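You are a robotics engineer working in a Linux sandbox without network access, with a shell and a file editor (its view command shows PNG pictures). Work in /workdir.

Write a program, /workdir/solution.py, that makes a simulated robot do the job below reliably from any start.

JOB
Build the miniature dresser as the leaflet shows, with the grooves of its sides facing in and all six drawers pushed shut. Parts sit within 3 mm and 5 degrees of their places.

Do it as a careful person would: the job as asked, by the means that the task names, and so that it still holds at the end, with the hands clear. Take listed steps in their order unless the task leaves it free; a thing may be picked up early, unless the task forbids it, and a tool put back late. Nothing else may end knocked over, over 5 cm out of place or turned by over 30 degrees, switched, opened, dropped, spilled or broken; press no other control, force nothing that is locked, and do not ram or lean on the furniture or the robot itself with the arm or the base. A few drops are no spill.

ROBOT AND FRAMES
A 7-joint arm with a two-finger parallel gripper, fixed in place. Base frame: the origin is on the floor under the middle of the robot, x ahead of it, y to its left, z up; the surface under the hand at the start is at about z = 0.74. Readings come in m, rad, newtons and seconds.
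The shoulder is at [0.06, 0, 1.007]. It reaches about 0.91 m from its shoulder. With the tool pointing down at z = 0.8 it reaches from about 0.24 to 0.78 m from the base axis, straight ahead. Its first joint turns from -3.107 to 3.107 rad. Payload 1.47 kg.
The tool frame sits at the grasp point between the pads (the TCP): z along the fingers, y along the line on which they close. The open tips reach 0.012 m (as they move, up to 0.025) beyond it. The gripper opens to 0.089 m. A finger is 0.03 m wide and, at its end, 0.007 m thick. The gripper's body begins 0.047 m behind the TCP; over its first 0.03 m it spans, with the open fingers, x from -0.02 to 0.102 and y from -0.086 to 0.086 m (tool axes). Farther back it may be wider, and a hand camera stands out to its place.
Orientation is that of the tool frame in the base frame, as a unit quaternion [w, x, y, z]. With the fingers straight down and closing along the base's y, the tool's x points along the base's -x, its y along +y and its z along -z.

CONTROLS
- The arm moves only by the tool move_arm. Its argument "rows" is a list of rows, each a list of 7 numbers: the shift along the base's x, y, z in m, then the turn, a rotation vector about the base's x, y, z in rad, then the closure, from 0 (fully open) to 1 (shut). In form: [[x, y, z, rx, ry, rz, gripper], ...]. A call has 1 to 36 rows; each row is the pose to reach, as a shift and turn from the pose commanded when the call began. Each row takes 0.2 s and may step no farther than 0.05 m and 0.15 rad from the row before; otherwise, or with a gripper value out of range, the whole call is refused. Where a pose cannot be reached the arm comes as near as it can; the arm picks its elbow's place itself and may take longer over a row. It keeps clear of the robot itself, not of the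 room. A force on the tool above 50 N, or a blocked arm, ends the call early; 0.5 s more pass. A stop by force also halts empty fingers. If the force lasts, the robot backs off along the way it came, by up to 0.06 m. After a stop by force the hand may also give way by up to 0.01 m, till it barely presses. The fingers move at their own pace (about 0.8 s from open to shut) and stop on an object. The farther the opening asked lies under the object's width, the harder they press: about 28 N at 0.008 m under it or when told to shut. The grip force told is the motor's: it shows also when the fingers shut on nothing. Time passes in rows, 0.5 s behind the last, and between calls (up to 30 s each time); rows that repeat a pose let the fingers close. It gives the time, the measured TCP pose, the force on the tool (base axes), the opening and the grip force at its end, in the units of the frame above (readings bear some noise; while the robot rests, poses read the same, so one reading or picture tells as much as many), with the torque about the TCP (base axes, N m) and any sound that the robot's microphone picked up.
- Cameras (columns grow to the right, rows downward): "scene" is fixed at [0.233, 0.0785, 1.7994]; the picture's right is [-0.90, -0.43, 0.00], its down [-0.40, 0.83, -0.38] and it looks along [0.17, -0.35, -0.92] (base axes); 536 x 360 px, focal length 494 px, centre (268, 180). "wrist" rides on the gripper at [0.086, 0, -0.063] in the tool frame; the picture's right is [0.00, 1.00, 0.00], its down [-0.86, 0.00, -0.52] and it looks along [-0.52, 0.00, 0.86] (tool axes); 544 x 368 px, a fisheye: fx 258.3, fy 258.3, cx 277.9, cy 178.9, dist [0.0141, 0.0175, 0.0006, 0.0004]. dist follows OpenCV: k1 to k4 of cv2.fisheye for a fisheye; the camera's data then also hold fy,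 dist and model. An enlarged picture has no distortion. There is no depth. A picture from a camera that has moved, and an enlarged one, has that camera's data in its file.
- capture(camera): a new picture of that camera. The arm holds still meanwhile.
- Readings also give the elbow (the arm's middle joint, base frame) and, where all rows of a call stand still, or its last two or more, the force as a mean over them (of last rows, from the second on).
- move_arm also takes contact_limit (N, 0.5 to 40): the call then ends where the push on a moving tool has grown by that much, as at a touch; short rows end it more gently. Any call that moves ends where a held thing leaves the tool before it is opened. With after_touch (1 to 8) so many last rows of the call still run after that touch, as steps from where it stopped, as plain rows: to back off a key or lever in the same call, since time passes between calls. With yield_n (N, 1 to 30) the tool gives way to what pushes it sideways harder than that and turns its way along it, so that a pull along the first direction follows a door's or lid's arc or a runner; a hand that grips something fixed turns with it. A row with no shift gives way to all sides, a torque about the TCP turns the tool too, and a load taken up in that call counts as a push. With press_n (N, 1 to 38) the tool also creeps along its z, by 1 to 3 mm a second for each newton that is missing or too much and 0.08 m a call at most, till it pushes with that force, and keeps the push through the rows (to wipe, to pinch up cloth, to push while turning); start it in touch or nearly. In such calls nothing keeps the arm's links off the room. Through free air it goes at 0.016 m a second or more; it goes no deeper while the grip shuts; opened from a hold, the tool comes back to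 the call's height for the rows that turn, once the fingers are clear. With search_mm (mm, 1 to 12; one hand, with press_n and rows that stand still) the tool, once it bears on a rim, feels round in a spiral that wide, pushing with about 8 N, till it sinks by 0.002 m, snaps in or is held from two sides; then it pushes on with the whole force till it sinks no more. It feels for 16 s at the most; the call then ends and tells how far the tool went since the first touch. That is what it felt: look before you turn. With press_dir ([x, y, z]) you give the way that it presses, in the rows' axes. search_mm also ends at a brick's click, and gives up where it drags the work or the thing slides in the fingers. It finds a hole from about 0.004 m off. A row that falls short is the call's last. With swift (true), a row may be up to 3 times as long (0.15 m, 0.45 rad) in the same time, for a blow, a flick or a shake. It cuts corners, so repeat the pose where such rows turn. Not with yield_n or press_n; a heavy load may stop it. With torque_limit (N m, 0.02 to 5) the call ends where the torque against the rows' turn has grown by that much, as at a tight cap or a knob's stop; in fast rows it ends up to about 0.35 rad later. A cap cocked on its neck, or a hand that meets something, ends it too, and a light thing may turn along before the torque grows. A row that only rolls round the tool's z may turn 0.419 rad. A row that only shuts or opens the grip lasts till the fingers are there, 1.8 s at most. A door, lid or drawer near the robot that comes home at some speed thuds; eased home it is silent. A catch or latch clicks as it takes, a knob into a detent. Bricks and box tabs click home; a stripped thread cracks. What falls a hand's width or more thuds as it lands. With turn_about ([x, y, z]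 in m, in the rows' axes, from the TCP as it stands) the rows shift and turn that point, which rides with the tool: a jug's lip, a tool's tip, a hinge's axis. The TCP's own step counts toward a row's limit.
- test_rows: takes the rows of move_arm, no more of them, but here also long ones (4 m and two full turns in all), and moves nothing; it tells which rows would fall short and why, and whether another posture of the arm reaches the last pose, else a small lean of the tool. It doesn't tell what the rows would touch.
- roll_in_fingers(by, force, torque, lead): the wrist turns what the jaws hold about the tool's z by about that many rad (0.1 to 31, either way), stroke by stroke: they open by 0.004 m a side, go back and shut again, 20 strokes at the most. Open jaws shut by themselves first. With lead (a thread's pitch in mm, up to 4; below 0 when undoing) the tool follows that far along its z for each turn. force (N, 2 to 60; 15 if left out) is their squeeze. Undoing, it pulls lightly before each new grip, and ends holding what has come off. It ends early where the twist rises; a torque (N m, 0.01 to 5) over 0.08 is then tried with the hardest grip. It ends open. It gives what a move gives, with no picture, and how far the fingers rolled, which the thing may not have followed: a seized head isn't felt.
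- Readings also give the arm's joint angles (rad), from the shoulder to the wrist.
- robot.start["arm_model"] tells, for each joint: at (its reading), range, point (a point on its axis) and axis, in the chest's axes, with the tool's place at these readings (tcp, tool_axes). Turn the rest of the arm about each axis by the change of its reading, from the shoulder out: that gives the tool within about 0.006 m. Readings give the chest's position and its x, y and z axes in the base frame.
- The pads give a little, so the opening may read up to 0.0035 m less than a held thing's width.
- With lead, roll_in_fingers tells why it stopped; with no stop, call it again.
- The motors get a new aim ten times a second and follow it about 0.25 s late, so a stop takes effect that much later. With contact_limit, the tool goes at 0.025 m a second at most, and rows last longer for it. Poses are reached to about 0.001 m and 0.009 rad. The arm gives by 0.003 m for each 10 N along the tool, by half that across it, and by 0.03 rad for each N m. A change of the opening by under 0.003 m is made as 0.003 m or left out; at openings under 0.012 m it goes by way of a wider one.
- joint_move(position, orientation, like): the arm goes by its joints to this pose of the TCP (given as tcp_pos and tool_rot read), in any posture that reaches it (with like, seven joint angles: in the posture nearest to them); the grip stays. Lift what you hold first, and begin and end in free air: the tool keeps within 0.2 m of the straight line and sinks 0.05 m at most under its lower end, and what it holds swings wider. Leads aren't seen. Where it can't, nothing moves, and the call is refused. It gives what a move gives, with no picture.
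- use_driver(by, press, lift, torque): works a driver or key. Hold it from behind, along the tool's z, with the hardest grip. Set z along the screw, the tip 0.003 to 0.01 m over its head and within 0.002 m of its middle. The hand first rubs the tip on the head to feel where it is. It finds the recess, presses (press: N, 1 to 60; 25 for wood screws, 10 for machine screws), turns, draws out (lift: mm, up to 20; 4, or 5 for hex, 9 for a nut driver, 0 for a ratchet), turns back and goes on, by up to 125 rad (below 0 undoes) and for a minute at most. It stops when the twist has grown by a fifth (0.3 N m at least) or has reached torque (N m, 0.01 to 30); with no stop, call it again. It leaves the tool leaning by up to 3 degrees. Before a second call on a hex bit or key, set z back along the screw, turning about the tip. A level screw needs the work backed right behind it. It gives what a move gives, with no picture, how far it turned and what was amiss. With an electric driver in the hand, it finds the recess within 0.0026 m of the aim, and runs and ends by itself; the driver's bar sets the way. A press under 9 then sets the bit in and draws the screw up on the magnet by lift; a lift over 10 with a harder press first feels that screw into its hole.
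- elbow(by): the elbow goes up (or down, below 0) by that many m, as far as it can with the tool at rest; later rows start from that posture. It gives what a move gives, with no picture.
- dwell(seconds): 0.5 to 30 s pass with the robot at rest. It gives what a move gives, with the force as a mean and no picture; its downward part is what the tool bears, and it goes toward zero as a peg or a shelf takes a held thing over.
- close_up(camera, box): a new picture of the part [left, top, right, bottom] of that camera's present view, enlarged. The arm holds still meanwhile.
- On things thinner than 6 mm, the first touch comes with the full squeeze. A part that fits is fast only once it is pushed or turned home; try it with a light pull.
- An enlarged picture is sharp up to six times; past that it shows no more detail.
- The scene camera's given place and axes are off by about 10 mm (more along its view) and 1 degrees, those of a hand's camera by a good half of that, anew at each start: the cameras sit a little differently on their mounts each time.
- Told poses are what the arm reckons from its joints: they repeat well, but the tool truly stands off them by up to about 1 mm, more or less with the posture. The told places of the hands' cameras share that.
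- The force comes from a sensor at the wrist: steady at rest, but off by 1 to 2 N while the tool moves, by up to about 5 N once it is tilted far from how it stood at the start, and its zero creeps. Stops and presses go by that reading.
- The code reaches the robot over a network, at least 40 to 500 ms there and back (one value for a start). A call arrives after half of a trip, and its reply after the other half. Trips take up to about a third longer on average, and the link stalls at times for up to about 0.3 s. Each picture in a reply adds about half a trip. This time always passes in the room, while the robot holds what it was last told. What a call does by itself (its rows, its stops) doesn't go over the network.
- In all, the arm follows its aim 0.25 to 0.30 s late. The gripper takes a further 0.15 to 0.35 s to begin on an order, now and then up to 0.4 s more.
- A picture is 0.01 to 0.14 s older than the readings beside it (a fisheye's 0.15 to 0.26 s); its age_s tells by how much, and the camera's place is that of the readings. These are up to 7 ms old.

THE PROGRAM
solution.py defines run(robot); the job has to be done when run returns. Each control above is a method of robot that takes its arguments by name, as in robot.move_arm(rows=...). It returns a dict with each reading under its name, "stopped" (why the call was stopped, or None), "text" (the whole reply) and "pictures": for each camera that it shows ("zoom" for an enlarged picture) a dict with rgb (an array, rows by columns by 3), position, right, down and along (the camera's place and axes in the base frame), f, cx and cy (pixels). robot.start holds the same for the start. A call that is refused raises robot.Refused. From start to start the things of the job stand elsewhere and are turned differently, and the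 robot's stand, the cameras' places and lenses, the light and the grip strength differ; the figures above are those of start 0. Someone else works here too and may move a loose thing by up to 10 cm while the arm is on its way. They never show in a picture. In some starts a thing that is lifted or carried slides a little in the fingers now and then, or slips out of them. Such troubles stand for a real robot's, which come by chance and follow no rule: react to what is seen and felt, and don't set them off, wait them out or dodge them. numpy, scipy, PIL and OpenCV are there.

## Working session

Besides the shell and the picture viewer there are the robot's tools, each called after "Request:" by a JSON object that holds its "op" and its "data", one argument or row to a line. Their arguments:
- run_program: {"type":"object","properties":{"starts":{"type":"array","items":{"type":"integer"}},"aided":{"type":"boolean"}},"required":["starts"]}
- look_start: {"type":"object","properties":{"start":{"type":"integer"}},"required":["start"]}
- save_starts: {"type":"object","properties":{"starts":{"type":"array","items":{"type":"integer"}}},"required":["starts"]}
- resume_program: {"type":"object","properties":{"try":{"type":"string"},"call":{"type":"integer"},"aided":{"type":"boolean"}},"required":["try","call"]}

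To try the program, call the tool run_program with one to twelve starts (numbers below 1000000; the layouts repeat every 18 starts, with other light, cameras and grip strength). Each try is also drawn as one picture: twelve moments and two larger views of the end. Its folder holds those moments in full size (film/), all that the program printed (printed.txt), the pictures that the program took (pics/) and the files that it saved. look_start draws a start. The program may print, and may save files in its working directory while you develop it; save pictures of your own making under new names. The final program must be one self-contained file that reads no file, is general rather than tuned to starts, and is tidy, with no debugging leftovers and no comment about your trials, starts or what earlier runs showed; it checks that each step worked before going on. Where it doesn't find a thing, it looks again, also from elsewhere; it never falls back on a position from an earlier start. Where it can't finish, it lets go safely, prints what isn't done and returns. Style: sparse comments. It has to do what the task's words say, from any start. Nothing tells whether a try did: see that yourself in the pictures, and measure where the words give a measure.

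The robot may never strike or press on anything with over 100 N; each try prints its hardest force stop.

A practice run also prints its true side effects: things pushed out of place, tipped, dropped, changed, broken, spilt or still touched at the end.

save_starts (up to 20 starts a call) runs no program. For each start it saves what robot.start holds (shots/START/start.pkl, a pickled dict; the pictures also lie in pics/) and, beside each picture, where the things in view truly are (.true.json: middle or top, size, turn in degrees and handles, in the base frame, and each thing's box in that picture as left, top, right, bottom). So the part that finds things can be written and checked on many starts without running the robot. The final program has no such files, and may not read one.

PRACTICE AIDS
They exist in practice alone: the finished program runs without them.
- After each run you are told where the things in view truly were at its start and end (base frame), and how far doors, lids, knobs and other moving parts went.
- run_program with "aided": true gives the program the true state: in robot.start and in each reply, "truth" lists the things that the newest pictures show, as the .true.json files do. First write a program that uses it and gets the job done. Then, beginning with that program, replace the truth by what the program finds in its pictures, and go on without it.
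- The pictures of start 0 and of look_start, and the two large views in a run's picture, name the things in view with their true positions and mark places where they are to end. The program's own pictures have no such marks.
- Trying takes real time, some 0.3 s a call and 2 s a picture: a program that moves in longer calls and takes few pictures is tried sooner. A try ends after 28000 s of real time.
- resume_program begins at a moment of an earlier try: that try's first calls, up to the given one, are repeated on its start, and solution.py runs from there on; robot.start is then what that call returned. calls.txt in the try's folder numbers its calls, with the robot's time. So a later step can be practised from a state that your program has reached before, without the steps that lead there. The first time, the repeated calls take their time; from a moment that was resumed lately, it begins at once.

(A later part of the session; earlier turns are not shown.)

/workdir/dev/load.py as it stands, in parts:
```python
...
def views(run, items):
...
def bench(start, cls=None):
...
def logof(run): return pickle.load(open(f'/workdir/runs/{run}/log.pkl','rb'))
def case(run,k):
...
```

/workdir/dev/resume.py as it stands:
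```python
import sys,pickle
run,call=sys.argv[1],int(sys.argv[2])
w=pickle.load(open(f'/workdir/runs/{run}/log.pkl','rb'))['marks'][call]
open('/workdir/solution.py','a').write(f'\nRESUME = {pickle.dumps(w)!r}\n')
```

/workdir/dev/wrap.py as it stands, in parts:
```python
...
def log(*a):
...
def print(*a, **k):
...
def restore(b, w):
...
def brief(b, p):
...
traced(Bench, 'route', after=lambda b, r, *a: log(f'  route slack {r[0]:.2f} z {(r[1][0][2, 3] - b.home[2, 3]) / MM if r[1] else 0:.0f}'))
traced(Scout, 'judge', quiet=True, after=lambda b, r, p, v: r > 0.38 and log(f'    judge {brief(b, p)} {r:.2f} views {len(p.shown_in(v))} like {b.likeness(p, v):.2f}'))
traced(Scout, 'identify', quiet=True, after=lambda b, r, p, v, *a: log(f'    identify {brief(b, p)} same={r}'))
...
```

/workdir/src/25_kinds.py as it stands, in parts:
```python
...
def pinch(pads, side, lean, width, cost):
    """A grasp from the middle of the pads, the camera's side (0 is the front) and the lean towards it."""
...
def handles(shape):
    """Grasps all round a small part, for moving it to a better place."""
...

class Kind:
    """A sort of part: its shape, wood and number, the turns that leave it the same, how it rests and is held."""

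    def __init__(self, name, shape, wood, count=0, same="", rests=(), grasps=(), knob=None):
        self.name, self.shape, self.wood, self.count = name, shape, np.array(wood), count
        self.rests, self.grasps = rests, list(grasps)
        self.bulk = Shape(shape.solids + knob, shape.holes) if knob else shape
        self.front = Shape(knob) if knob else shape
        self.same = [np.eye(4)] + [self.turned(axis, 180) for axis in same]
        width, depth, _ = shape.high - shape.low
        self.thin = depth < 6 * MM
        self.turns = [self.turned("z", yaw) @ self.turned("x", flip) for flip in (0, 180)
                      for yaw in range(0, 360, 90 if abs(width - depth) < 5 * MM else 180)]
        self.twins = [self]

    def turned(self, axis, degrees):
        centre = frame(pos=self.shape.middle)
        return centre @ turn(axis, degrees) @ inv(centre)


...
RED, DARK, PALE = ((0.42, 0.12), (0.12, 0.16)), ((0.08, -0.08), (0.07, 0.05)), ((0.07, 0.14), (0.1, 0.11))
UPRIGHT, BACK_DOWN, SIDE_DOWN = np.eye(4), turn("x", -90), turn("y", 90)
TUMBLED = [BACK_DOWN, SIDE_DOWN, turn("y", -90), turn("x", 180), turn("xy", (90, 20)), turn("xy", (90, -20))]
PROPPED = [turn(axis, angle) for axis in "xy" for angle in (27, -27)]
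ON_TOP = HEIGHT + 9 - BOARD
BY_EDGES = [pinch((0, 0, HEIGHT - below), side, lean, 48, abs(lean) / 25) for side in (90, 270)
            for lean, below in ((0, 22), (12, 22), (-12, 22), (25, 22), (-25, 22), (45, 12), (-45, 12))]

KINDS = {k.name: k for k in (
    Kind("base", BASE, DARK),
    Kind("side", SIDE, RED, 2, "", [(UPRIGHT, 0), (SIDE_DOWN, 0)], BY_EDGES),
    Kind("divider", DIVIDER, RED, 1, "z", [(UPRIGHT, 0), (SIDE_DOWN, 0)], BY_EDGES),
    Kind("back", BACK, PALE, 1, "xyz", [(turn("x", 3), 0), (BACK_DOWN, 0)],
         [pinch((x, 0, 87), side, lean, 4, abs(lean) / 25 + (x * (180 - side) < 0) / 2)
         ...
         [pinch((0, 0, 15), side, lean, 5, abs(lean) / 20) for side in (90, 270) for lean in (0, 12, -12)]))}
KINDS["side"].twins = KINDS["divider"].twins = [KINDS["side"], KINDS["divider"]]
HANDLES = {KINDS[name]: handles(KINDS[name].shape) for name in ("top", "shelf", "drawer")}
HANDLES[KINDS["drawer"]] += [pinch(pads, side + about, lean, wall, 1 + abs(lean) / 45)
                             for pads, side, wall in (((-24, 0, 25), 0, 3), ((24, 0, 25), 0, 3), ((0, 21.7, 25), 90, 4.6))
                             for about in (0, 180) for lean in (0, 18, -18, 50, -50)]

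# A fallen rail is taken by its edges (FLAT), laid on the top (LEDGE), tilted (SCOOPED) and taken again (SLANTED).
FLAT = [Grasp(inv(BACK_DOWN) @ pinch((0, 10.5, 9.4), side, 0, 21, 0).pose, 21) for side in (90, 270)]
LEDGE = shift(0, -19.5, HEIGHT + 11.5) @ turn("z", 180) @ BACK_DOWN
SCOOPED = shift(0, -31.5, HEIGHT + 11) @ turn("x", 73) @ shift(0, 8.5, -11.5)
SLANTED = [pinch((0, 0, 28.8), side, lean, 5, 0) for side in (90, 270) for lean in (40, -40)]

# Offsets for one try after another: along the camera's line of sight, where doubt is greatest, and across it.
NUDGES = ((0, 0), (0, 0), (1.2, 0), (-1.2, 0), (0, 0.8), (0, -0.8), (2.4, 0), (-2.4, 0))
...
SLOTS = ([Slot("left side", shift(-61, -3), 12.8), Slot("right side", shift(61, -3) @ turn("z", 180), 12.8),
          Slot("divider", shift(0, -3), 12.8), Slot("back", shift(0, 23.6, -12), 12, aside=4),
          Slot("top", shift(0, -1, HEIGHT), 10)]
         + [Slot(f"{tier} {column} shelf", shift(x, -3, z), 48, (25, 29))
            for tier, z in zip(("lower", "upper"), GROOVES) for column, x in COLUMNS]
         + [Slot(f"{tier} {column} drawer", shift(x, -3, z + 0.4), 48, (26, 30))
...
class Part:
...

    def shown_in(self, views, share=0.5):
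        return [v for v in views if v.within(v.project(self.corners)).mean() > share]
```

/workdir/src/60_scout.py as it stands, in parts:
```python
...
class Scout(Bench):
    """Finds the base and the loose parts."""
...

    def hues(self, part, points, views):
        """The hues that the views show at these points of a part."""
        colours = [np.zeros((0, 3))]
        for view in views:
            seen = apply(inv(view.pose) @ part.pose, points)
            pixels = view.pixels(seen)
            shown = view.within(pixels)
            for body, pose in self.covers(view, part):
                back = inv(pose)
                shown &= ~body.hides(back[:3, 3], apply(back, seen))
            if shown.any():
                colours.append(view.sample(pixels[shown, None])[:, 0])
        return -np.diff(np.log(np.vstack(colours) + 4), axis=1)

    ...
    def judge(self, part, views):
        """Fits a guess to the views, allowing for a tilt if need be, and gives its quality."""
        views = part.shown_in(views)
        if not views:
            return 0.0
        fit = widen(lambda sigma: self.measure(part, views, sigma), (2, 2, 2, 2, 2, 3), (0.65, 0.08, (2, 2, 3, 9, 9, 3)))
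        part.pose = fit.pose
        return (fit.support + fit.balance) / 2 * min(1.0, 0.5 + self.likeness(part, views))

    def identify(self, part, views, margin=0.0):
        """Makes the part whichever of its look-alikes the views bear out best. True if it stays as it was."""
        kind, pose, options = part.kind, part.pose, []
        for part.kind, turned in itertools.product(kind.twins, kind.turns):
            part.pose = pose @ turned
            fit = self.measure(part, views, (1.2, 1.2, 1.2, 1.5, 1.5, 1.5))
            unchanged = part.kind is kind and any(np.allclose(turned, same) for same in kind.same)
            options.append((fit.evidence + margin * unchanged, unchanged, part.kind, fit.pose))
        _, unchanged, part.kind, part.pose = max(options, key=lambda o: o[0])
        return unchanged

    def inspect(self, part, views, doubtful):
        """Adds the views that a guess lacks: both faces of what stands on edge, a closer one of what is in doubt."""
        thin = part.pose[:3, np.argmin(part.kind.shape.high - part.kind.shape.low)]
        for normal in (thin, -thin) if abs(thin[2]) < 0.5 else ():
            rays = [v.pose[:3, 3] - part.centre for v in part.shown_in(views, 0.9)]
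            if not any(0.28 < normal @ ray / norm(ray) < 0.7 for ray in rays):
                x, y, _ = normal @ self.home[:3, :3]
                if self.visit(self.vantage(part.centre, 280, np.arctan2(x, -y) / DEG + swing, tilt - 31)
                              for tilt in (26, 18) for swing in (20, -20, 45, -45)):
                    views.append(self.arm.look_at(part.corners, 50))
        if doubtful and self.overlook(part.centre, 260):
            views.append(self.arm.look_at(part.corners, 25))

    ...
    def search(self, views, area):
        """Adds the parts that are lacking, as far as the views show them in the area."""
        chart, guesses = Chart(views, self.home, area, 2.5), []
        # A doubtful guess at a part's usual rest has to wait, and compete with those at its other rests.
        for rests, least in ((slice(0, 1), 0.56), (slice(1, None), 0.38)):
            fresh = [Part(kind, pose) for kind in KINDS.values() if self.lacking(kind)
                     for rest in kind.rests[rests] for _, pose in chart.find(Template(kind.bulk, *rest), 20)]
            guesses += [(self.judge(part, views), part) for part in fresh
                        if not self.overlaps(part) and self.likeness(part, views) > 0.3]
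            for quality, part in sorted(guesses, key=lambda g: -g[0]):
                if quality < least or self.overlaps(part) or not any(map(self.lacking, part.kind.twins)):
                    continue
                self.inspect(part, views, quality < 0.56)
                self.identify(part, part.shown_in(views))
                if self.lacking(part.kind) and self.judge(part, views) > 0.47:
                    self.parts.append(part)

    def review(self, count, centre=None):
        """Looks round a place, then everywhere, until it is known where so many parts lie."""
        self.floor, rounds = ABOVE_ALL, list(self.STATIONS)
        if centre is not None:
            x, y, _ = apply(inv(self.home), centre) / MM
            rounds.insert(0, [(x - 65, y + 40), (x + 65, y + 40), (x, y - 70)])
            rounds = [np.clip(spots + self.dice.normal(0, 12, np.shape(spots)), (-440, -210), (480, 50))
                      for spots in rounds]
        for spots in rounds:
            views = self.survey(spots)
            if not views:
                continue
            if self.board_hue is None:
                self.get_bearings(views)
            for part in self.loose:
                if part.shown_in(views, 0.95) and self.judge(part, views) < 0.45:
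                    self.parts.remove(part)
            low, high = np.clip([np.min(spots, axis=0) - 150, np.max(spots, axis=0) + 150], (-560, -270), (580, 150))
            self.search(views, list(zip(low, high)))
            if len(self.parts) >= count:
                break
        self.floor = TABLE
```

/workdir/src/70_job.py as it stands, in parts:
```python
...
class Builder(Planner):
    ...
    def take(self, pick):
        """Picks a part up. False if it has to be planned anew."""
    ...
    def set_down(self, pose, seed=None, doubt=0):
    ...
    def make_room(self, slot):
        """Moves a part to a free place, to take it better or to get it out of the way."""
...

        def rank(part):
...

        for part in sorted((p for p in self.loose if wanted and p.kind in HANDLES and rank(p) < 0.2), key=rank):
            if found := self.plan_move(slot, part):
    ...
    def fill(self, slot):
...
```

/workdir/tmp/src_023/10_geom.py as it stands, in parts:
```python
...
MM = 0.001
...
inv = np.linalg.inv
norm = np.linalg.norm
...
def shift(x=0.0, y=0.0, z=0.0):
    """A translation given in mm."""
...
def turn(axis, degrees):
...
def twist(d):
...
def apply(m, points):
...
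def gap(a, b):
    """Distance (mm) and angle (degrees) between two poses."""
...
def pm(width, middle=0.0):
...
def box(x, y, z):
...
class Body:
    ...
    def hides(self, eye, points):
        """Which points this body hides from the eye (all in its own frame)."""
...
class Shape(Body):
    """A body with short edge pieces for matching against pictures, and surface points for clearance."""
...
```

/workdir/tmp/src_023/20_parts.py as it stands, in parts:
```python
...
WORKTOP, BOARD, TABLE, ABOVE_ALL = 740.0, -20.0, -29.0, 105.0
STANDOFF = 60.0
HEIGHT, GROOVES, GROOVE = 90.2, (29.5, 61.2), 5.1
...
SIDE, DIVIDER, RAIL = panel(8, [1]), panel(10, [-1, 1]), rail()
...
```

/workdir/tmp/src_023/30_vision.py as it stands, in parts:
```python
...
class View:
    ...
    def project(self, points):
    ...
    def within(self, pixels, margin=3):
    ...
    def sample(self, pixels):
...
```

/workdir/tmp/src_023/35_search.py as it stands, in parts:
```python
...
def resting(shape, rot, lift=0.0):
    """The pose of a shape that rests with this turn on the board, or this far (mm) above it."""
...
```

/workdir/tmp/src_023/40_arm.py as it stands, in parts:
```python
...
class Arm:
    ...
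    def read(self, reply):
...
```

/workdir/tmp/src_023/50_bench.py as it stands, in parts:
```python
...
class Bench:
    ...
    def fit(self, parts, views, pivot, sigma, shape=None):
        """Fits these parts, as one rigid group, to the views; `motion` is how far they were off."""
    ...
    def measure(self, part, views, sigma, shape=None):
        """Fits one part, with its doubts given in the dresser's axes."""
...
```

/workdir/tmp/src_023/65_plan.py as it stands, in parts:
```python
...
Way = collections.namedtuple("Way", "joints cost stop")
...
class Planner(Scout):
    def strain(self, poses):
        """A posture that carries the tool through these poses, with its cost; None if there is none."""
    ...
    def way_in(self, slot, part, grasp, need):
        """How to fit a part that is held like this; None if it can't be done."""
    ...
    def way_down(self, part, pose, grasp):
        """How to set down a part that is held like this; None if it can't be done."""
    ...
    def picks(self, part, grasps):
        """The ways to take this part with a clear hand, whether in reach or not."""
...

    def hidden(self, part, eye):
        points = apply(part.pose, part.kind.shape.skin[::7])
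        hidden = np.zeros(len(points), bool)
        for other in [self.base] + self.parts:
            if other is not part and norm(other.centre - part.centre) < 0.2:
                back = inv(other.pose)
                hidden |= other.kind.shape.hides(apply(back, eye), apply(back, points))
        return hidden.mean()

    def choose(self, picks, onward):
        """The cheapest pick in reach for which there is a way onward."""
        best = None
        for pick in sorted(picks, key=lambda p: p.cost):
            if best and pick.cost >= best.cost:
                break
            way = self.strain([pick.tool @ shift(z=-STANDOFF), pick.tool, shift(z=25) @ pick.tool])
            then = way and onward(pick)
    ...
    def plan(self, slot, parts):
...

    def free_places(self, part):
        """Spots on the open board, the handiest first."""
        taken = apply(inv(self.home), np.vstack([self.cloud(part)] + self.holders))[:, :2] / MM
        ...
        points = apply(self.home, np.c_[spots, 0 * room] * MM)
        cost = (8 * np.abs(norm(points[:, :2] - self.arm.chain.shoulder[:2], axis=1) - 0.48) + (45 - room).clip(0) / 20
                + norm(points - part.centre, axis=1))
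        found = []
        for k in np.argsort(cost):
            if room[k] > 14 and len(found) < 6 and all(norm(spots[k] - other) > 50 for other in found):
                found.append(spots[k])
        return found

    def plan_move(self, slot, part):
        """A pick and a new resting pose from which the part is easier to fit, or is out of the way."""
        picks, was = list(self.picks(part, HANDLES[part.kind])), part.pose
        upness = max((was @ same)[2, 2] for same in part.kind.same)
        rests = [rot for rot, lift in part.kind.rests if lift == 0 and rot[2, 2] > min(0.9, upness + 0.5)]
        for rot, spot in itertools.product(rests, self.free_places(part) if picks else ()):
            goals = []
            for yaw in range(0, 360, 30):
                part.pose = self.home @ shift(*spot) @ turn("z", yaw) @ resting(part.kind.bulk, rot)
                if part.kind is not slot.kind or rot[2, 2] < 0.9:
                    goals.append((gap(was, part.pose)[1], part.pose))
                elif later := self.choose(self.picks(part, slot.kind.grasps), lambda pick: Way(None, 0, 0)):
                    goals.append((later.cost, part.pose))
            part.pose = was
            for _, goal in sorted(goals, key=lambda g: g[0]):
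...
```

View /workdir/tmp/m.png

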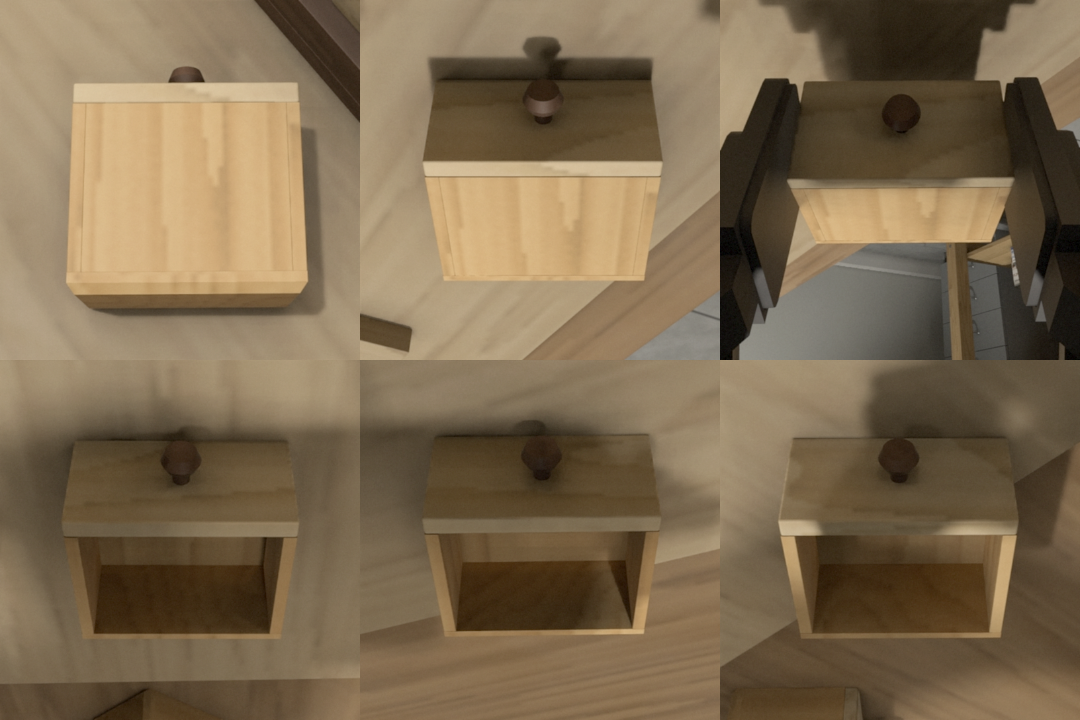

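```bash
cd /workdir && cat > tmp/t.py <<'EOF'
from dev.load import *
import re
# drawers that some run took for upside down
for run in sorted(os.path.basename(r) for r in glob.glob('runs/0[12][0-9]_start*') if os.path.exists(r+'/log.pkl')):
    if int(run[:3])<16: continue
    try: L=logof(run)
    except Exception as e: continue
    for i,r in enumerate(L.get('reviews',[])):
        if 'after' not in r: continue
        old=[p for n,p,s in r['world']['parts'] if n=='drawer']
        for n,p,s in r['after']['parts']:
            if n=='drawer' and s is None and p[2,2]<0.9 and all(norm(p[:3,3]-o[:3,3])>0.01 for o in old):
                print(run,i,np.round(p[:3,3],3),np.round(p[2,:3],2))
EOF
python3 -m tmp.t
```

```text
 023_start80 19 [0.44 0.43 0.76] [-0.42  0.01 -0.91]
 023_start80 22 [0.43 0.44 0.76] [0.47 0.   0.89]
 026_start73 8 [0.24 0.56 0.78] [-0.01  0.26 -0.97]
```

```bash
cd /workdir && cat > tmp/t.py <<'EOF'
from dev.load import *
import re
K=KINDS['drawer']
hollow=box(pm(45), (-19.1, 19.4), (3, 26))
V=[K.bulk, Shape(K.bulk.solids,[hollow,box(pm(51),(-19.1,-18.9),(0,0.2))]), Shape(K.bulk.solids,[hollow,box(pm(45),(-19.1,19.4),(0,0.2))])]
flip=K.turned('y',180)
def rimdev(b,part,vs):
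    out=[]
    for v in vs:
        g=np.array([(x,y,26) for x in np.linspace(-19,19,9) for y in np.linspace(-16,16,7)])*MM
        r=np.array([(x,y,26) for x in (-24,24) for y in np.linspace(-16,16,9)])*MM
        a,c=(np.log(v.sample(v.project(apply(part.pose,p))[:,None])[:,0].mean(axis=1)+4) for p in (g,r))
        out.append(np.abs(a-np.median(c)).mean())
    return np.round(out,2)
def test(b,part,vs,tag):
    pose=part.pose; row=[]
    for shape in V:
        ev=[]
        for t in (np.eye(4),flip):
            part.pose=pose@t; f=b.measure(part,vs,(1.2,1.2,1.2,1.5,1.5,1.5),shape); ev.append(f.evidence)
        row.append(ev[0]-ev[1])
    part.pose=pose
    print(tag,len(vs),np.round(row),rimdev(b,part,vs),flush=True)
run='026_start73'
for k in (409,414):
    b,parts,vs,F=case(run,k); p=parts[0]; p.pose=b.measure(p,vs,(3,3,1.5,2,2,3)).pose; test(b,p,vs,'FLIPPED close')
L=logof(run)
for i,r in enumerate(L['reviews']):
    b=bench(73); restore(b,r['after'])
    for p in b.loose:
        if p.kind is K and norm(apply(inv(b.home),p.centre)[:2]/MM-[24,-83])<5: test(b,p,p.shown_in(views(run,r['views'])),'FLIPPED survey')
for run in ('019_start73','019_start82','019_start86','019_start89','019_start79'):
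    L=logof(run); r=L['reviews'][0]; b=bench(int(run[-2:])); restore(b,r['after']); vs=views(run,r['views'])
    for p in b.loose:
        if p.kind is K: test(b,p,p.shown_in(vs),run+' survey')
    lines=open(f'runs/{run}/log.txt').read().splitlines()
    for l,n in zip(lines,lines[1:]):
        m=re.search(r'fit (\d+) @\d+ drawer: ',l)
        if m and 'identify' in n:
            b,parts,vs,F=case(run,int(m[1])); p=parts[0]; p.pose=b.measure(p,vs,(3,3,1.5,2,2,3)).pose; test(b,p,vs,run+' close')
EOF
python3 -m tmp.t
```

```text
 FLIPPED close 1 [ 7. -2. -5.] [0.06]
 FLIPPED close 1 [19.  7. -9.] [0.06]
 FLIPPED survey 3 [-1. -3.  0.] [0.05 0.08 0.08]
 019_start73 survey 4 [53. 47.  2.] [0.82 0.75 0.6  0.56]
 019_start73 survey 4 [32. 26.  9.] [0.54 0.79 0.29 0.48]
 019_start73 survey 4 [28. 22. 12.] [0.57 0.08 0.74 0.55]
 019_start73 survey 2 [19. 11.  3.] [0.32 0.67]
 019_start73 survey 4 [57. 47. 22.] [0.68 0.83 0.74 0.64]
 019_start73 survey 3 [57. 53. 22.] [0.93 0.69 0.68]
 019_start73 close 1 [39. 23. -2.] [1.07]
 019_start73 close 1 [30. 21. -6.] [1.01]
 019_start73 close 1 [26. 19. -6.] [1.39]
 019_start73 close 1 [33. 17. -8.] [1.28]
 019_start73 close 1 [34. 18. -4.] [1.16]
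 019_start73 close 1 [28. 19. -8.] [1.39]
 019_start82 survey 3 [43. 34. 12.] [0.59 0.65 0.71]
 019_start82 survey 4 [53. 41. 21.] [0.61 0.88 0.38 0.54]
 019_start82 survey 3 [40. 33. 13.] [0.85 0.61 0.67]
 019_start82 survey 2 [28. 23.  6.] [0.51 0.63]
 019_start82 survey 4 [61. 51. 23.] [0.71 0.84 0.49 0.56]
 019_start82 survey 4 [41. 34. 11.] [0.55 0.69 0.15 0.6 ]
 019_start82 close 1 [42. 27.  1.] [0.91]
 019_start82 close 1 [35. 24. -0.] [1.36]
 019_start82 close 1 [31. 23. -0.] [0.94]
 019_start82 close 1 [28. 25.  2.] [0.56]
 019_start82 close 1 [61. 54. 22.] [1.34]
 019_start82 close 1 [40. 27.  2.] [1.15]
 019_start82 close 1 [49. 40.  7.] [1.18]
 019_start82 close 1 [46. 30.  3.] [1.1]
 019_start86 survey 4 [56. 45. 18.] [0.72 0.72 0.69 0.51]
 019_start86 survey 4 [47. 38. 16.] [0.38 0.74 0.64 0.41]
 019_start86 survey 2 [28. 24.  9.] [0.55 0.51]
 019_start86 survey 2 [32. 27. 11.] [0.69 0.75]
 019_start86 survey 2 [24. 20.  7.] [0.47 0.24]
 019_start86 survey 5 [93. 78. 33.] [0.39 0.62 0.62 0.56 0.48]
 019_start86 close 1 [36. 29.  2.] [1.08]
 019_start86 close 1 [45. 29.  4.] [1.07]
 019_start86 close 1 [42. 26. -0.] [1.15]
 019_start86 close 1 [43. 27.  2.] [0.92]
 019_start86 close 1 [41. 26.  1.] [1.36]
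 019_start86 close 1 [47. 36. 10.] [0.95]
 019_start86 close 1 [45. 30.  3.] [1.14]
 019_start89 survey 4 [54. 45. 21.] [0.62 0.69 0.66 0.42]
 019_start89 survey 4 [55. 45. 17.] [0.51 0.75 0.66 0.65]
 019_start89 survey 6 [56. 48. 21.] [0.87 0.43 0.5  0.54 0.17 0.15]
 019_start89 survey 2 [32. 27. 13.] [0.66 0.66]
 019_start89 survey 2 [30. 23. 10.] [0.57 0.65]
 019_start89 survey 4 [57. 48. 23.] [0.74 0.85 0.73 0.53]
 019_start89 close 1 [48. 33.  8.] [1.06]
 019_start89 close 1 [43. 28.  4.] [1.34]
 019_start89 close 1 [47. 32.  9.] [1.1]
 019_start89 close 1 [41. 30.  8.] [0.79]
 019_start89 close 1 [58. 43. 13.] [0.86]
 019_start89 close 1 [47. 34.  9.] [1.1]
 019_start89 close 1 [44. 30.  5.] [1.31]
 019_start79 survey 4 [63. 50. 22.] [0.65 0.91 0.79 0.65]
 019_start79 survey 5 [85. 68. 26.] [0.55 0.77 0.74 0.63 0.86]
 019_start79 survey 2 [29. 24. 11.] [0.56 0.69]
 019_start79 survey 5 [101.  84.  29.] [0.6  0.72 0.83 0.69 0.51]
 019_start79 survey 5 [85. 72. 34.] [0.13 0.69 0.68 0.56 0.48]
 019_start79 survey 5 [129. 108.  46.] [0.48 0.7  0.52 0.64 0.53]
 019_start79 close 1 [48. 33.  8.] [0.99]
 019_start79 close 1 [43. 31.  5.] [1.37]
 019_start79 close 1 [44. 31.  5.] [1.4]
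 019_start79 close 1 [33. 18. -7.] [1.26]
 019_start79 close 1 [27. 17. -5.] [0.72]
 019_start79 close 1 [35. 31.  5.] [1.55]
```

```bash
cd /workdir && cat > tmp/t.py <<'EOF'
from dev.load import *
import re
K=KINDS['drawer']
LIP=np.array([[(s*x,y,26) for x in (24,20.5)] for s in (-1,1) for y in range(-15,16,5)])*MM
def step(b,part,vs):
    out=[]
    for v in vs:
        px=v.project(apply(part.pose,LIP.reshape(-1,3))).reshape(-1,2,2)
        out.append(np.abs(np.diff(np.log(v.sample(px).mean(axis=2)+4),axis=1)).mean())
    return out
res={}
def test(b,part,vs,tag):
    s=step(b,part,vs); res.setdefault(tag,[]).append(round(float(np.mean(s)),2))
run='026_start73'
for k in (409,414):
    b,parts,vs,F=case(run,k); p=parts[0]; p.pose=b.measure(p,vs,(3,3,1.5,2,2,3)).pose; test(b,p,vs,'FLIPPED close')
L=logof(run)
for i,r in enumerate(L['reviews']):
    b=bench(73); restore(b,r['after'])
    for p in b.loose:
        if p.kind is K and norm(apply(inv(b.home),p.centre)[:2]/MM-[24,-83])<5:
            for v in p.shown_in(views(run,r['views'])): test(b,p,[v],'FLIPPED survey')
for run in sorted(r[5:] for r in glob.glob('runs/01[89]_start*')):
    L=logof(run); r=L['reviews'][0]; b=bench(int(run[-2:])); restore(b,r['after']); vs=views(run,r['views'])
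    for p in b.loose:
        if p.kind is K: test(b,p,p.shown_in(vs),'survey')
    lines=open(f'runs/{run}/log.txt').read().splitlines()
    for l,n in zip(lines,lines[1:]):
        m=re.search(r'fit (\d+) @\d+ drawer: ',l)
        if m and 'identify' in n:
            b,parts,vs,F=case(run,int(m[1])); p=parts[0]; p.pose=F['pivot']@twist(F['d'])@inv(F['pivot'])@p.pose; test(b,p,vs,'close')
for k,v in res.items(): print(k,len(v),sorted(v)[:14],np.median(v))
EOF
python3 -m tmp.t
```

```text
 FLIPPED close 2 [0.03, 0.04] 0.035
 FLIPPED survey 3 [0.04, 0.07, 0.07] 0.07
 survey 107 [0.39, 0.43, 0.44, 0.45, 0.45, 0.48, 0.5, 0.52, 0.52, 0.54, 0.54, 0.54, 0.56, 0.57] 0.76
 close 123 [0.58, 0.66, 0.68, 0.76, 0.86, 0.87, 0.89, 0.9, 0.9, 0.9, 0.91, 0.91, 0.93, 0.94] 1.09
```

```bash
cd /workdir && cat > tmp/t.py <<'EOF'
from dev.load import *
run='026_start73'
L=logof(run)
for m in (952,1005,1018):
    b=bench(73); restore(b,L['marks'][m])
    for p in b.loose:
        if p.kind.name=='drawer':
            print(m,brief(b,p),np.round((inv(b.home)@p.pose)[2,:3],2))
b=bench(73); restore(b,L['marks'][1018])
p=[p for p in b.loose if p.kind.name=='drawer'][0]
P=list(b.picks(p,HANDLES[p.kind]))
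for k in P:
    w=b.strain([k.tool @ shift(z=-STANDOFF), k.tool, shift(z=25) @ k.tool])
    print(np.round(k.grasp.pose[:3,3]/MM),np.round(k.grasp.pose[:3,2],2),np.round(k.grasp.pose[:3,0],2),k.grasp.width,round(k.cost,1),w and round(w.cost,1))
print(b.free_places(p))
print(b.plan_move(SLOTS[14],p))
EOF
python3 -m tmp.t
```

```text
 952 drawer[178. -46.   5.][ 24. -88.  24.] [1. 0. 0.]
 952 drawer[ 24. -83.  -6.][   0.   -1. -127.] [0.   0.01 1.  ]
 1005 drawer[178. -46.   5.][ 24. -88.  24.] [1. 0. 0.]
 1018 drawer[178. -47.   5.][ 24. -87.  23.] [1.   0.01 0.01]
 [26. -0. -3.] [-0.71  0.    0.71] [-0.71  0.   -0.71] 48.0 3.0 0.6
 [26. -0. -3.] [-0.71  0.    0.71] [ 0.71 -0.    0.71] 48.0 3.0 0.3
 [array([180, -50]), array([240, -50]), array([ -15, -170]), array([300, -50]), array([210,  -5]), array([270,  -5])]
 None
```

```bash
cd /workdir && cat > tmp/e.py <<'EOF'
from tmp.sub import sub
sub('src/25_kinds.py', '''ON_TOP = HEIGHT + 9 - BOARD
BY_EDGES = [pinch((0, 0, HEIGHT - below), side, lean, 48, abs(lean) / 25) for side in (90, 270)
            for lean, below in ((0, 22), (12, 22), (-12, 22), (25, 22), (-25, 22), (45, 12), (-45, 12))]
''', '''ON_TOP = HEIGHT + 9 - BOARD
PANEL_RESTS = [(UPRIGHT, 0), (SIDE_DOWN, 0), (BACK_DOWN, 0)]
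''')
sub('src/25_kinds.py', '''class Kind:
''', '''def panel_grasps(thick):
    """Grasps on a side or the divider: by its edges, and by its faces for when it has fallen on an edge."""
    return ([pinch((0, 0, HEIGHT - below), side, lean, 48, abs(lean) / 25) for side in (90, 270)
             for lean, below in ((0, 22), (12, 22), (-12, 22), (25, 22), (-25, 22), (45, 12), (-45, 12))]
            + [pinch((0, y, HEIGHT - 14), side, lean * np.sign(y) * np.sign(side - 90), thick, 3)
               for y in (-11, 11) for side in (0, 180) for lean in (45, 55)])


class Kind:
''')
sub('src/25_kinds.py', '''[(UPRIGHT, 0), (SIDE_DOWN, 0)], BY_EDGES),
    Kind("divider", DIVIDER, RED, 1, "z", [(UPRIGHT, 0), (SIDE_DOWN, 0)], BY_EDGES),''', '''PANEL_RESTS, panel_grasps(8)),
    Kind("divider", DIVIDER, RED, 1, "z", PANEL_RESTS, panel_grasps(10)),''')
sub('src/20_parts.py', '''DECK = ''', '''RIM = np.array([(s * x, y, 26) for s in (-1, 1) for y in range(-15, 16, 5) for x in (24, 20.5)]) * MM
DECK = ''')
sub('src/60_scout.py', '''    def identify(self, part, views, margin=0.0):''', '''    def underside(self, pose, views):
        """True if a drawer should show its hollow in this pose, but no view finds a change of shade inside its rim."""
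        steps = []
        for view in views:
            eye = apply(inv(pose), view.pose[:3, 3])
            if eye[2] > 0.45 * norm(eye):
                shades = np.log(view.sample(view.project(apply(pose, RIM)).reshape(-1, 2, 2)).mean(axis=2) + 4)
                steps.append(np.abs(np.diff(shades)).mean())
        return max(steps, default=1) < 0.18

    def identify(self, part, views, margin=0.0):''')
sub('src/60_scout.py', '''            options.append((fit.evidence + margin * unchanged, unchanged, part.kind, fit.pose))''',
'''            refuted = kind.name == "drawer" and self.underside(fit.pose, views)
            options.append((fit.evidence + margin * unchanged - 100 * refuted, unchanged, part.kind, fit.pose))''')
sub('src/60_scout.py', '''(0.65, 0.08, (2, 2, 3, 9, 9, 3)))''', '''(0.65, 0.08, (2, 2, 6, 9, 9, 3)))''')
sub('src/65_plan.py', '''        picks, was = list(self.picks(part, HANDLES[part.kind])), part.pose
        upness = max((was @ same)[2, 2] for same in part.kind.same)
        rests = [rot for rot, lift in part.kind.rests if lift == 0 and rot[2, 2] > min(0.9, upness + 0.5)]
        for rot, spot in itertools.product(rests, self.free_places(part) if picks else ()):
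            goals = []
            for yaw in range(0, 360, 30):
                part.pose = self.home @ shift(*spot) @ turn("z", yaw) @ resting(part.kind.bulk, rot)
                if part.kind is not slot.kind or rot[2, 2] < 0.9:
                    goals.append((gap(was, part.pose)[1], part.pose))
                elif later := self.choose(self.picks(part, slot.kind.grasps), lambda pick: Way(None, 0, 0)):
                    goals.append((later.cost, part.pose))
''', '''        kind, was, wanted = part.kind, part.pose, part.kind is slot.kind
        picks, rests = list(self.picks(part, HANDLES[kind])), [(UPRIGHT, kind.grasps)]
        if kind.name == "drawer" and was[2, 2] < 0.7:
            rests += [(rot, [g for g in HANDLES[kind] if g.pose[2, 2] < -0.6]) for rot in TUMBLED[:3]]
        for (rot, next_grasps), spot in itertools.product(rests, self.free_places(part, wanted) if picks else ()):
            goals = []
            for yaw in range(0, 360, 30):
                part.pose = self.home @ shift(*spot) @ turn("z", yaw) @ resting(kind.bulk, rot)
                if not wanted:
                    goals.append((gap(was, part.pose)[1], part.pose))
                elif later := self.choose(self.picks(part, next_grasps), lambda pick: Way(None, 0, 0)):
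                    goals.append((later.cost, part.pose))
''')
sub('src/65_plan.py', '''    def free_places(self, part):
        """Spots on the open board, the handiest first."""''', '''    def free_places(self, part, may_stay):
        """Spots on the open board, the handiest first."""''')
sub('src/65_plan.py', '''        cost = (8 * np.abs(norm(points[:, :2] - self.arm.chain.shoulder[:2], axis=1) - 0.48) + (45 - room).clip(0) / 20
                + norm(points - part.centre, axis=1))
        found = []
        for k in np.argsort(cost):
            if room[k] > 14 and len(found) < 6 and all(norm(spots[k] - other) > 50 for other in found):
                found.append(spots[k])
''', '''        reach, way = norm(points[:, :2] - self.arm.chain.shoulder[:2], axis=1), norm(points - part.centre, axis=1)
        found = []
        for k in np.argsort(8 * np.abs(reach - 0.48) + (45 - room).clip(0) / 20 + way):
            if room[k] > 14 and (may_stay or way[k] > 0.07) and all(norm(spots[k] - other) > 50 for other in found):
                found.append(spots[k])
        return found[:6]
''')
sub('src/65_plan.py', '''        return found[:6]
        return found
''', '''        return found[:6]
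''')
EOF
python3 -m tmp.e && ./mk.sh dev/wrap.py && cat > tmp/t.py <<'EOF'
from dev.load import *
for g in KINDS['side'].grasps[14:]: print(np.round(g.pose[:3,3]/MM),np.round(g.pose[:3,2],2),np.round(g.pose[:3,0],2))
run='026_start73'
L=logof(run)
b=bench(73); restore(b,L['marks'][1018])
p=[p for p in b.loose if p.kind.name=='drawer'][0]
t=time.time(); r=b.plan_move(SLOTS[14],p); print(time.time()-t); p.pose=r[1]; print(brief(b,p))
t=time.time(); r=b.plan_move(SLOTS[14],p); print(time.time()-t); p.pose=r[1]; print(brief(b,p))
Scout.inspect=lambda *a:None
for run,ks,slot in (('026_start80',(1,2,3,4,7),2),('026_start72',(1,2,3,4,7),0),('026_start73',(8,9,),13)):
  L=logof(run)
  for k in ks:
    r=L['reviews'][k]
    b=bench(int(run[-2:])); restore(b,r['world'])
    vs=views(run,r['views'])
    t=time.time(); n=len(b.parts)
    b.search(vs,r['area'])
    print(run,k,len(vs),f'{time.time()-t:.0f}s',[(brief(b,p),round(b.judge(p,vs),2)) for p in b.parts[n:]],flush=True)
    if b.parts[n:]:
        pick=b.plan(SLOTS[slot],b.parts[n:]); print('   plan',pick and (np.round(pick.grasp.pose[:3,2],2),pick.grasp.width,round(pick.cost,1)))
EOF
python3 -m tmp.t
```

```text
1948 solution.py
 [  0. -21.  87.] [ 0.    0.71 -0.71] [ 0.   -0.71 -0.71]
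 [  0. -23.  85.] [ 0.    0.82 -0.57] [ 0.   -0.57 -0.82]
 [ -0. -21.  87.] [ 0.    0.71 -0.71] [0.   0.71 0.71]
 [ -0. -23.  85.] [ 0.    0.82 -0.57] [0.   0.57 0.82]
 [ 0. 21. 87.] [ 0.   -0.71 -0.71] [ 0.   -0.71  0.71]
 [ 0. 23. 85.] [ 0.   -0.82 -0.57] [ 0.   -0.57  0.82]
 [ 0. 21. 87.] [-0.   -0.71 -0.71] [ 0.    0.71 -0.71]
 [ 0. 23. 85.] [-0.   -0.82 -0.57] [ 0.    0.57 -0.82]
 22.016837120056152
 drawer[182. -54.   6.][-110.  -30. -110.]
 1.1140062808990479
 drawer[184. -48.  -7.][ -0.  -0. -60.]
 026_start80 1 4 8s [('back[-269.   35.   30.][   1.    6. -180.]', 0.59), ('divider[-216. -114.   19.][  -1. -100.  149.]', 0.74)]
    plan (array([-0.21,  0.  , -0.98]), 48, np.float64(1.3))
 026_start80 2 10 4s []
 026_start80 3 12 4s []
 026_start80 4 3 4s [('shelf[-129. -147.  -18.][-0.  0.  0.]', 0.58)]
    plan (array([ 0.,  0., -1.]), 48, np.float64(2.1))
 026_start80 7 3 1s []
 026_start72 1 3 2s [('side[-92.  64.   4.][-90.  -1.   1.]', 0.7)]
    plan None
 026_start72 2 10 4s [('side[-92.  64.   4.][-90.  -1.   1.]', 0.78)]
    plan None
 026_start72 3 12 4s [('side[-92.  64.   4.][-90.  -1.   1.]', 0.76)]
    plan None
 026_start72 4 3 3s [('side[-93.  64.   4.][-90.  -1.   1.]', 0.71)]
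    plan None
 026_start72 7 3 2s [('side[-93.  64.   4.][-90.  -1.   1.]', 0.74)]
    plan None
 026_start73 8 3 21s [('drawer[-126.  -52.   -1.][136. -98. -13.]', 0.71)]
    plan None
 026_start73 9 3 29s [('drawer[ 25. -82.  -7.][161.  81.   1.]', 0.72)]
    plan None
```

```bash
cd /workdir && cat > tmp/e.py <<'EOF'
from tmp.sub import sub
sub('src/25_kinds.py', '''KINDS["side"].twins = KINDS["divider"].twins = [KINDS["side"], KINDS["divider"]]
HANDLES = {KINDS[name]: handles(KINDS[name].shape) for name in ("top", "shelf", "drawer")}
HANDLES[KINDS["drawer"]] += [pinch(pads, side + about, lean, wall, 1 + abs(lean) / 45)
                             for pads, side, wall in (((-24, 0, 25), 0, 3), ((24, 0, 25), 0, 3), ((0, 21.7, 25), 90, 4.6))
                             for about in (0, 180) for lean in (0, 18, -18, 50, -50)]
''', '''KINDS["side"].twins = KINDS["divider"].twins = [KINDS["side"], KINDS["divider"]]

# For moving a part to a better place: the grasps, and the ways to set it down, each with the grasps that lead on.
HANDLES = {name: handles(KINDS[name].shape) for name in ("top", "shelf", "drawer")}
HANDLES["drawer"] += [pinch(pads, side + about, lean, wall, 1 + abs(lean) / 45)
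                      for pads, side, wall in (((-24, 0, 25), 0, 3), ((24, 0, 25), 0, 3), ((0, 21.7, 25), 90, 4.6))
                      for about in (0, 180) for lean in (0, 18, -18, 50, -50)]
STAGES = {name: [(UPRIGHT, KINDS[name].grasps)] for name in HANDLES}
STAGES["drawer"] += [(rot, [g for g in HANDLES["drawer"] if g.pose[2, 2] < -0.6]) for rot in TUMBLED[:3]]
for panel_name, thickness in (("side", 8), ("divider", 10)):
    HANDLES[panel_name] = lying_handles(thickness)
    STAGES[panel_name] = [(turn(axis, angle), KINDS[panel_name].grasps) for axis in "xy" for angle in (90, -90)]
''')
sub('src/25_kinds.py', '''class Kind:
''', '''def lying_handles(thick):
    """Grasps from above on a side or the divider that lies on a face or on an edge."""
    return [pinch(apply(turn("z", side), [0, -np.sign(lean) * out, 45]), side, lean, width, abs(abs(lean) - 90) / 45)
            for side, width, out in ((0, thick, 13), (180, thick, 13), (90, 48, 0), (270, 48, 0))
            for lean in (70, 90, 110, -70, -90, -110)]


class Kind:
''')
sub('src/65_plan.py', '''        picks, rests = list(self.picks(part, HANDLES[kind])), [(UPRIGHT, kind.grasps)]
        if kind.name == "drawer" and was[2, 2] < 0.7:
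            rests += [(rot, [g for g in HANDLES[kind] if g.pose[2, 2] < -0.6]) for rot in TUMBLED[:3]]
        for (rot, next_grasps), spot in itertools.product(rests, self.free_places(part, wanted) if picks else ()):
''', '''        picks, ups = list(self.picks(part, HANDLES[kind.name])), np.array([(was @ same)[2, :3] for same in kind.same])
        stages = [(rot, grasps) for rot, grasps in STAGES[kind.name]
                  if rot[2, 2] > ups[:, 2].max() - 0.7 and (ups @ rot[2, :3]).max() > -0.5]
        stages.sort(key=lambda stage: -2 * stage[0][2, 2] - (ups @ stage[0][2, :3]).max())
        for (rot, next_grasps), spot in itertools.product(stages, self.free_places(part, wanted) if picks else ()):
''')
sub('src/70_job.py', '''p.kind in HANDLES and''', '''p.kind.name in HANDLES and''')
sub('src/65_plan.py', '''    def hidden(self, part, eye):
        points = apply(part.pose, part.kind.shape.skin[::7])
        hidden = np.zeros(len(points), bool)
        for other in [self.base] + self.parts:
            if other is not part and norm(other.centre - part.centre) < 0.2:
                back = inv(other.pose)
                hidden |= other.kind.shape.hides(apply(back, eye), apply(back, points))
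        return hidden.mean()

''', '')
sub('src/60_scout.py', '''    def hues(self, part, points, views):''', '''    def hidden(self, part, eye):
        """The share of a part that the others hide from the eye."""
        points = apply(part.pose, part.kind.shape.skin[::7])
        hidden = np.zeros(len(points), bool)
        for other in [self.base] + self.parts:
            if other is not part and norm(other.centre - part.centre) < 0.2:
                back = inv(other.pose)
                hidden |= other.kind.shape.hides(apply(back, eye), apply(back, points))
        return hidden.mean()

    def showing(self, part, views, share=0.5):
        """The views that take in this share of a part, and in which little stands before it."""
        return [v for v in views
                if v.within(v.project(part.corners)).mean() > share and self.hidden(part, v.pose[:3, 3]) < 0.6]

    def hues(self, part, points, views):''')
sub('src/25_kinds.py', '''
    def shown_in(self, views, share=0.5):
        return [v for v in views if v.within(v.project(self.corners)).mean() > share]
''', '')
sub('src/60_scout.py', 'views = part.shown_in(views)', 'views = self.showing(part, views)')
sub('src/60_scout.py', 'part.shown_in(views, 0.9)]', 'self.showing(part, views, 0.9)]')
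sub('src/60_scout.py', 'self.identify(part, part.shown_in(views))', 'self.identify(part, self.showing(part, views))')
sub('src/60_scout.py', 'if part.shown_in(views, 0.95) and', 'if self.showing(part, views, 0.95) and')
sub('dev/wrap.py', 'len(p.shown_in(v))', 'len(b.showing(p, v))')
EOF
python3 -m tmp.e && ./mk.sh dev/wrap.py && cat > tmp/t.py <<'EOF'
from dev.load import *
run='026_start73'
L=logof(run)
b=bench(73); restore(b,L['marks'][1018])
p=[p for p in b.loose if p.kind.name=='drawer'][0]
t=time.time(); r=b.plan_move(SLOTS[14],p); print(time.time()-t); p.pose=r[1]; print(brief(b,p))
Scout.inspect=lambda *a:None
j=Scout.judge
def judge(b,p,v):
    r=j(b,p,v)
    if r>0.36 and p.kind.name in('side','divider'): print('     ',brief(b,p),round(r,2))
    return r
Scout.judge=judge
for run,ks,slot in (('026_start80',(1,2,3,4,7),2),('026_start72',(1,),0)):
  L=logof(run)
  for k in ks:
    r=L['reviews'][k]
    b=bench(int(run[-2:])); restore(b,r['world'])
    vs=views(run,r['views'])
    t=time.time(); n=len(b.parts)
    b.search(vs,r['area'])
    print(run,k,len(vs),n,f'{time.time()-t:.0f}s',[(brief(b,p),round(j(b,p,vs),2)) for p in b.parts[n:]],flush=True)
    for p in b.parts[n:]:
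      if p.kind is SLOTS[slot].kind:
        for _ in range(2):
          pick=b.plan(SLOTS[slot],[p]); print('   plan',pick and (np.round(pick.grasp.pose[:3,2],2),pick.grasp.width,round(pick.cost,1)))
          if pick: break
          t=time.time(); r=b.plan_move(SLOTS[slot],p); print('   move',time.time()-t, r and np.round(r[0].grasp.pose[:3,2],2))
          if r: p.pose=r[1]; print(brief(b,p))
EOF
python3 -m tmp.t
```

```text
1966 solution.py
 6.39977502822876
 drawer[182. -54.   6.][-110.  -30. -110.]
       divider[-216. -114.   18.][  -1. -100.  149.] 0.75
       divider[-216. -114.   19.][  -1. -100.  149.] 0.74
 026_start80 1 4 14 7s [('back[-269.   35.   30.][   1.    6. -180.]', 0.59), ('divider[-216. -114.   19.][  -1. -100.  149.]', 0.74)]
    plan (array([ 0.  ,  0.82, -0.57]), 10, np.float64(3.9))
 026_start80 2 10 15 3s []
 026_start80 3 12 15 3s []
 026_start80 4 3 14 3s []
 026_start80 7 3 15 1s []
       side[-92.  64.   4.][-90.  -1.   1.] 0.69
       side[-92.  64.   4.][-90.  -1.   1.] 0.7
 026_start72 1 3 15 2s [('side[-92.  64.   4.][-90.  -1.   1.]', 0.7)]
    plan None
    move 0.9063024520874023 [ 0.  1. -0.]
 side[  -0. -170.    4.][-81.  47. -47.]
    plan None
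    move 0.9350173473358154 [ 0.  1. -0.]
 side[  -0. -170.    4.][-81.  47. -47.]
```

```bash
cd /workdir && cat > tmp/t.py <<'EOF'
from dev.load import *
# for every layout: which grasps of a side can be fitted?
for start in range(18):
    run=[r for r in glob.glob('runs/01[89]_start*') if int(r[-2:])%18==start][0][5:]
    L=logof(run); b=bench(start); marks=sorted(L['marks']); row=[]
    for k in range(3):
        w=next(L['marks'][m] for m in marks if len(L['marks'][m]['done'])==k); restore(b,w)
        slot=SLOTS[k]; part=next(p for p in b.loose if p.kind is slot.kind); t=8 if k<2 else 10
        s=''
        for y in (-11,11):
            for lean in (38,45,55):
                s+=str(sum(bool(b.way_in(slot,part,pinch((0,y,HEIGHT-14),side,lean*np.sign(y)*np.sign(side-90),t,3),0.5)) for side in (0,180)))
            s+=' '
        s+=' E '
        for sign in (1,-1):
            for lean in (38,45):
                s+=str(sum(bool(b.way_in(slot,part,pinch((0,0,HEIGHT-12),side,lean*sign*np.sign(side-180),48,3),0.5)) for side in (90,270)))
            s+=' '
        row.append(s)
    print(start,' | '.join(row),flush=True)
EOF
python3 -m tmp.t
```

```text
 0 200 200  E 22 22  | 200 222  E 22 11  | 022 200  E 21 21 
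 1 222 000  E 22 22  | 000 222  E 22 11  | 222 000  E 21 21 
 2 222 200  E 22 22  | 200 200  E 22 11  | 222 200  E 21 21 
 3 222 000  E 20 22  | 000 222  E 22 11  | 222 000  E 21 21 
 4 200 200  E 22 22  | 200 220  E 22 11  | 211 200  E 21 21 
 5 222 000  E 22 22  | 000 222  E 22 11  | 222 000  E 21 21 
 6 222 000  E 22 22  | 000 222  E 22 11  | 222 000  E 21 21 
 7 211 200  E 22 22  | 200 220  E 22 11  | 220 200  E 21 21 
 8 222 000  E 22 22  | 000 222  E 22 11  | 222 000  E 21 21 
 9 222 000  E 22 22  | 000 222  E 22 11  | 222 000  E 21 21 
 10 220 000  E 22 22  | 000 022  E 22 11  | 200 000  E 21 21 
 11 222 000  E 22 22  | 000 222  E 22 11  | 222 000  E 21 21 
 12 222 000  E 22 22  | 000 201  E 22 11  | 220 000  E 21 21 
 13 211 200  E 22 22  | 200 220  E 22 11  | 220 200  E 21 21 
 14 222 000  E 22 22  | 000 222  E 22 11  | 222 000  E 21 21 
 15 222 000  E 22 22  | 000 222  E 22 11  | 222 000  E 21 21 
 16 201 200  E 22 22  | 200 220  E 22 11  | 220 200  E 21 21 
 17 222 000  E 22 22  | 000 202  E 22 11  | 220 000  E 21 21 
```

```bash
cd /workdir && sed -i 's/for lean in (38,45,55):/for lean in (22,27,32):/; s/for lean in (38,45):/for lean in ():/' tmp/t.py && python3 -m tmp.t
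```

```text
 0 222 222  E    | 222 222  E    | 222 222  E   
 1 222 000  E    | 200 222  E    | 222 000  E   
 2 222 222  E    | 222 222  E    | 222 222  E   
 3 222 000  E    | 220 222  E    | 222 220  E   
 4 222 222  E    | 222 222  E    | 222 222  E   
 5 222 000  E    | 200 222  E    | 222 200  E   
 6 222 000  E    | 200 222  E    | 222 200  E   
 7 222 222  E    | 222 222  E    | 222 222  E   
 8 222 000  E    | 000 222  E    | 222 000  E   
 9 222 000  E    | 200 222  E    | 222 200  E   
 10 222 222  E    | 222 222  E    | 222 222  E   
 11 222 000  E    | 200 222  E    | 222 200  E   
 12 222 220  E    | 222 222  E    | 222 222  E   
 13 222 222  E    | 222 222  E    | 222 222  E   
 14 222 000  E    | 200 222  E    | 222 200  E   
 15 222 000  E    | 000 222  E    | 222 000  E   
 16 222 222  E    | 222 222  E    | 222 222  E   
 17 222 220  E    | 222 222  E    | 222 222  E   
```

```bash
cd /workdir && cat > tmp/e.py <<'EOF'
from tmp.sub import sub
sub('src/25_kinds.py', 'for side in (0, 180) for lean in (45, 55)])', 'for side in (0, 180) for lean in (38, 50)])')
sub('src/25_kinds.py', '''    STAGES[panel_name] = [(turn(axis, angle), KINDS[panel_name].grasps) for axis in "xy" for angle in (90, -90)]
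''', '''    # One that lies on an edge is set down aslant, so that it lies over on a face.
    STAGES[panel_name] = ([(turn("y", angle), KINDS[panel_name].grasps) for angle in (90, -90)]
                          + [(turn("xy", angles), HANDLES[panel_name]) for angles in itertools.product((90, -90), (28, -28))])
''')
EOF
python3 -m tmp.e && cat > dev/x_edge.py <<'EOF'

def lay(b, part, sign):
    faces = [g for g in part.kind.grasps if g.width < 20 and g.pose[1, 3] * sign < 0]
    for spot in b.free_places(part, False):
        for yaw in range(0, 360, 30):
            goal = b.home @ shift(*spot) @ turn('z', yaw) @ resting(part.kind.bulk, turn('x', -90 * sign))
            if pick := b.choose(b.picks(part, faces), lambda p: b.way_down(part, goal, p.grasp)):
                print('lay', part.kind.name, spot, yaw)
                if b.take(pick): b.set_down(goal)
                return True
    return False
def main(b):
    for name in ('side', 'divider'):
        for part in [p for p in b.loose if p.kind.name == name]:
            if lay(b, part, 1) or lay(b, part, -1): break
    for slot in SLOTS[:3]: b.fill(slot)
EOF
./mk.sh dev/wrap.py dev/x_edge.py && python3 dev/resume.py 019_start73 103 && python3 -c "import solution"
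```

```text
1984 solution.py
```

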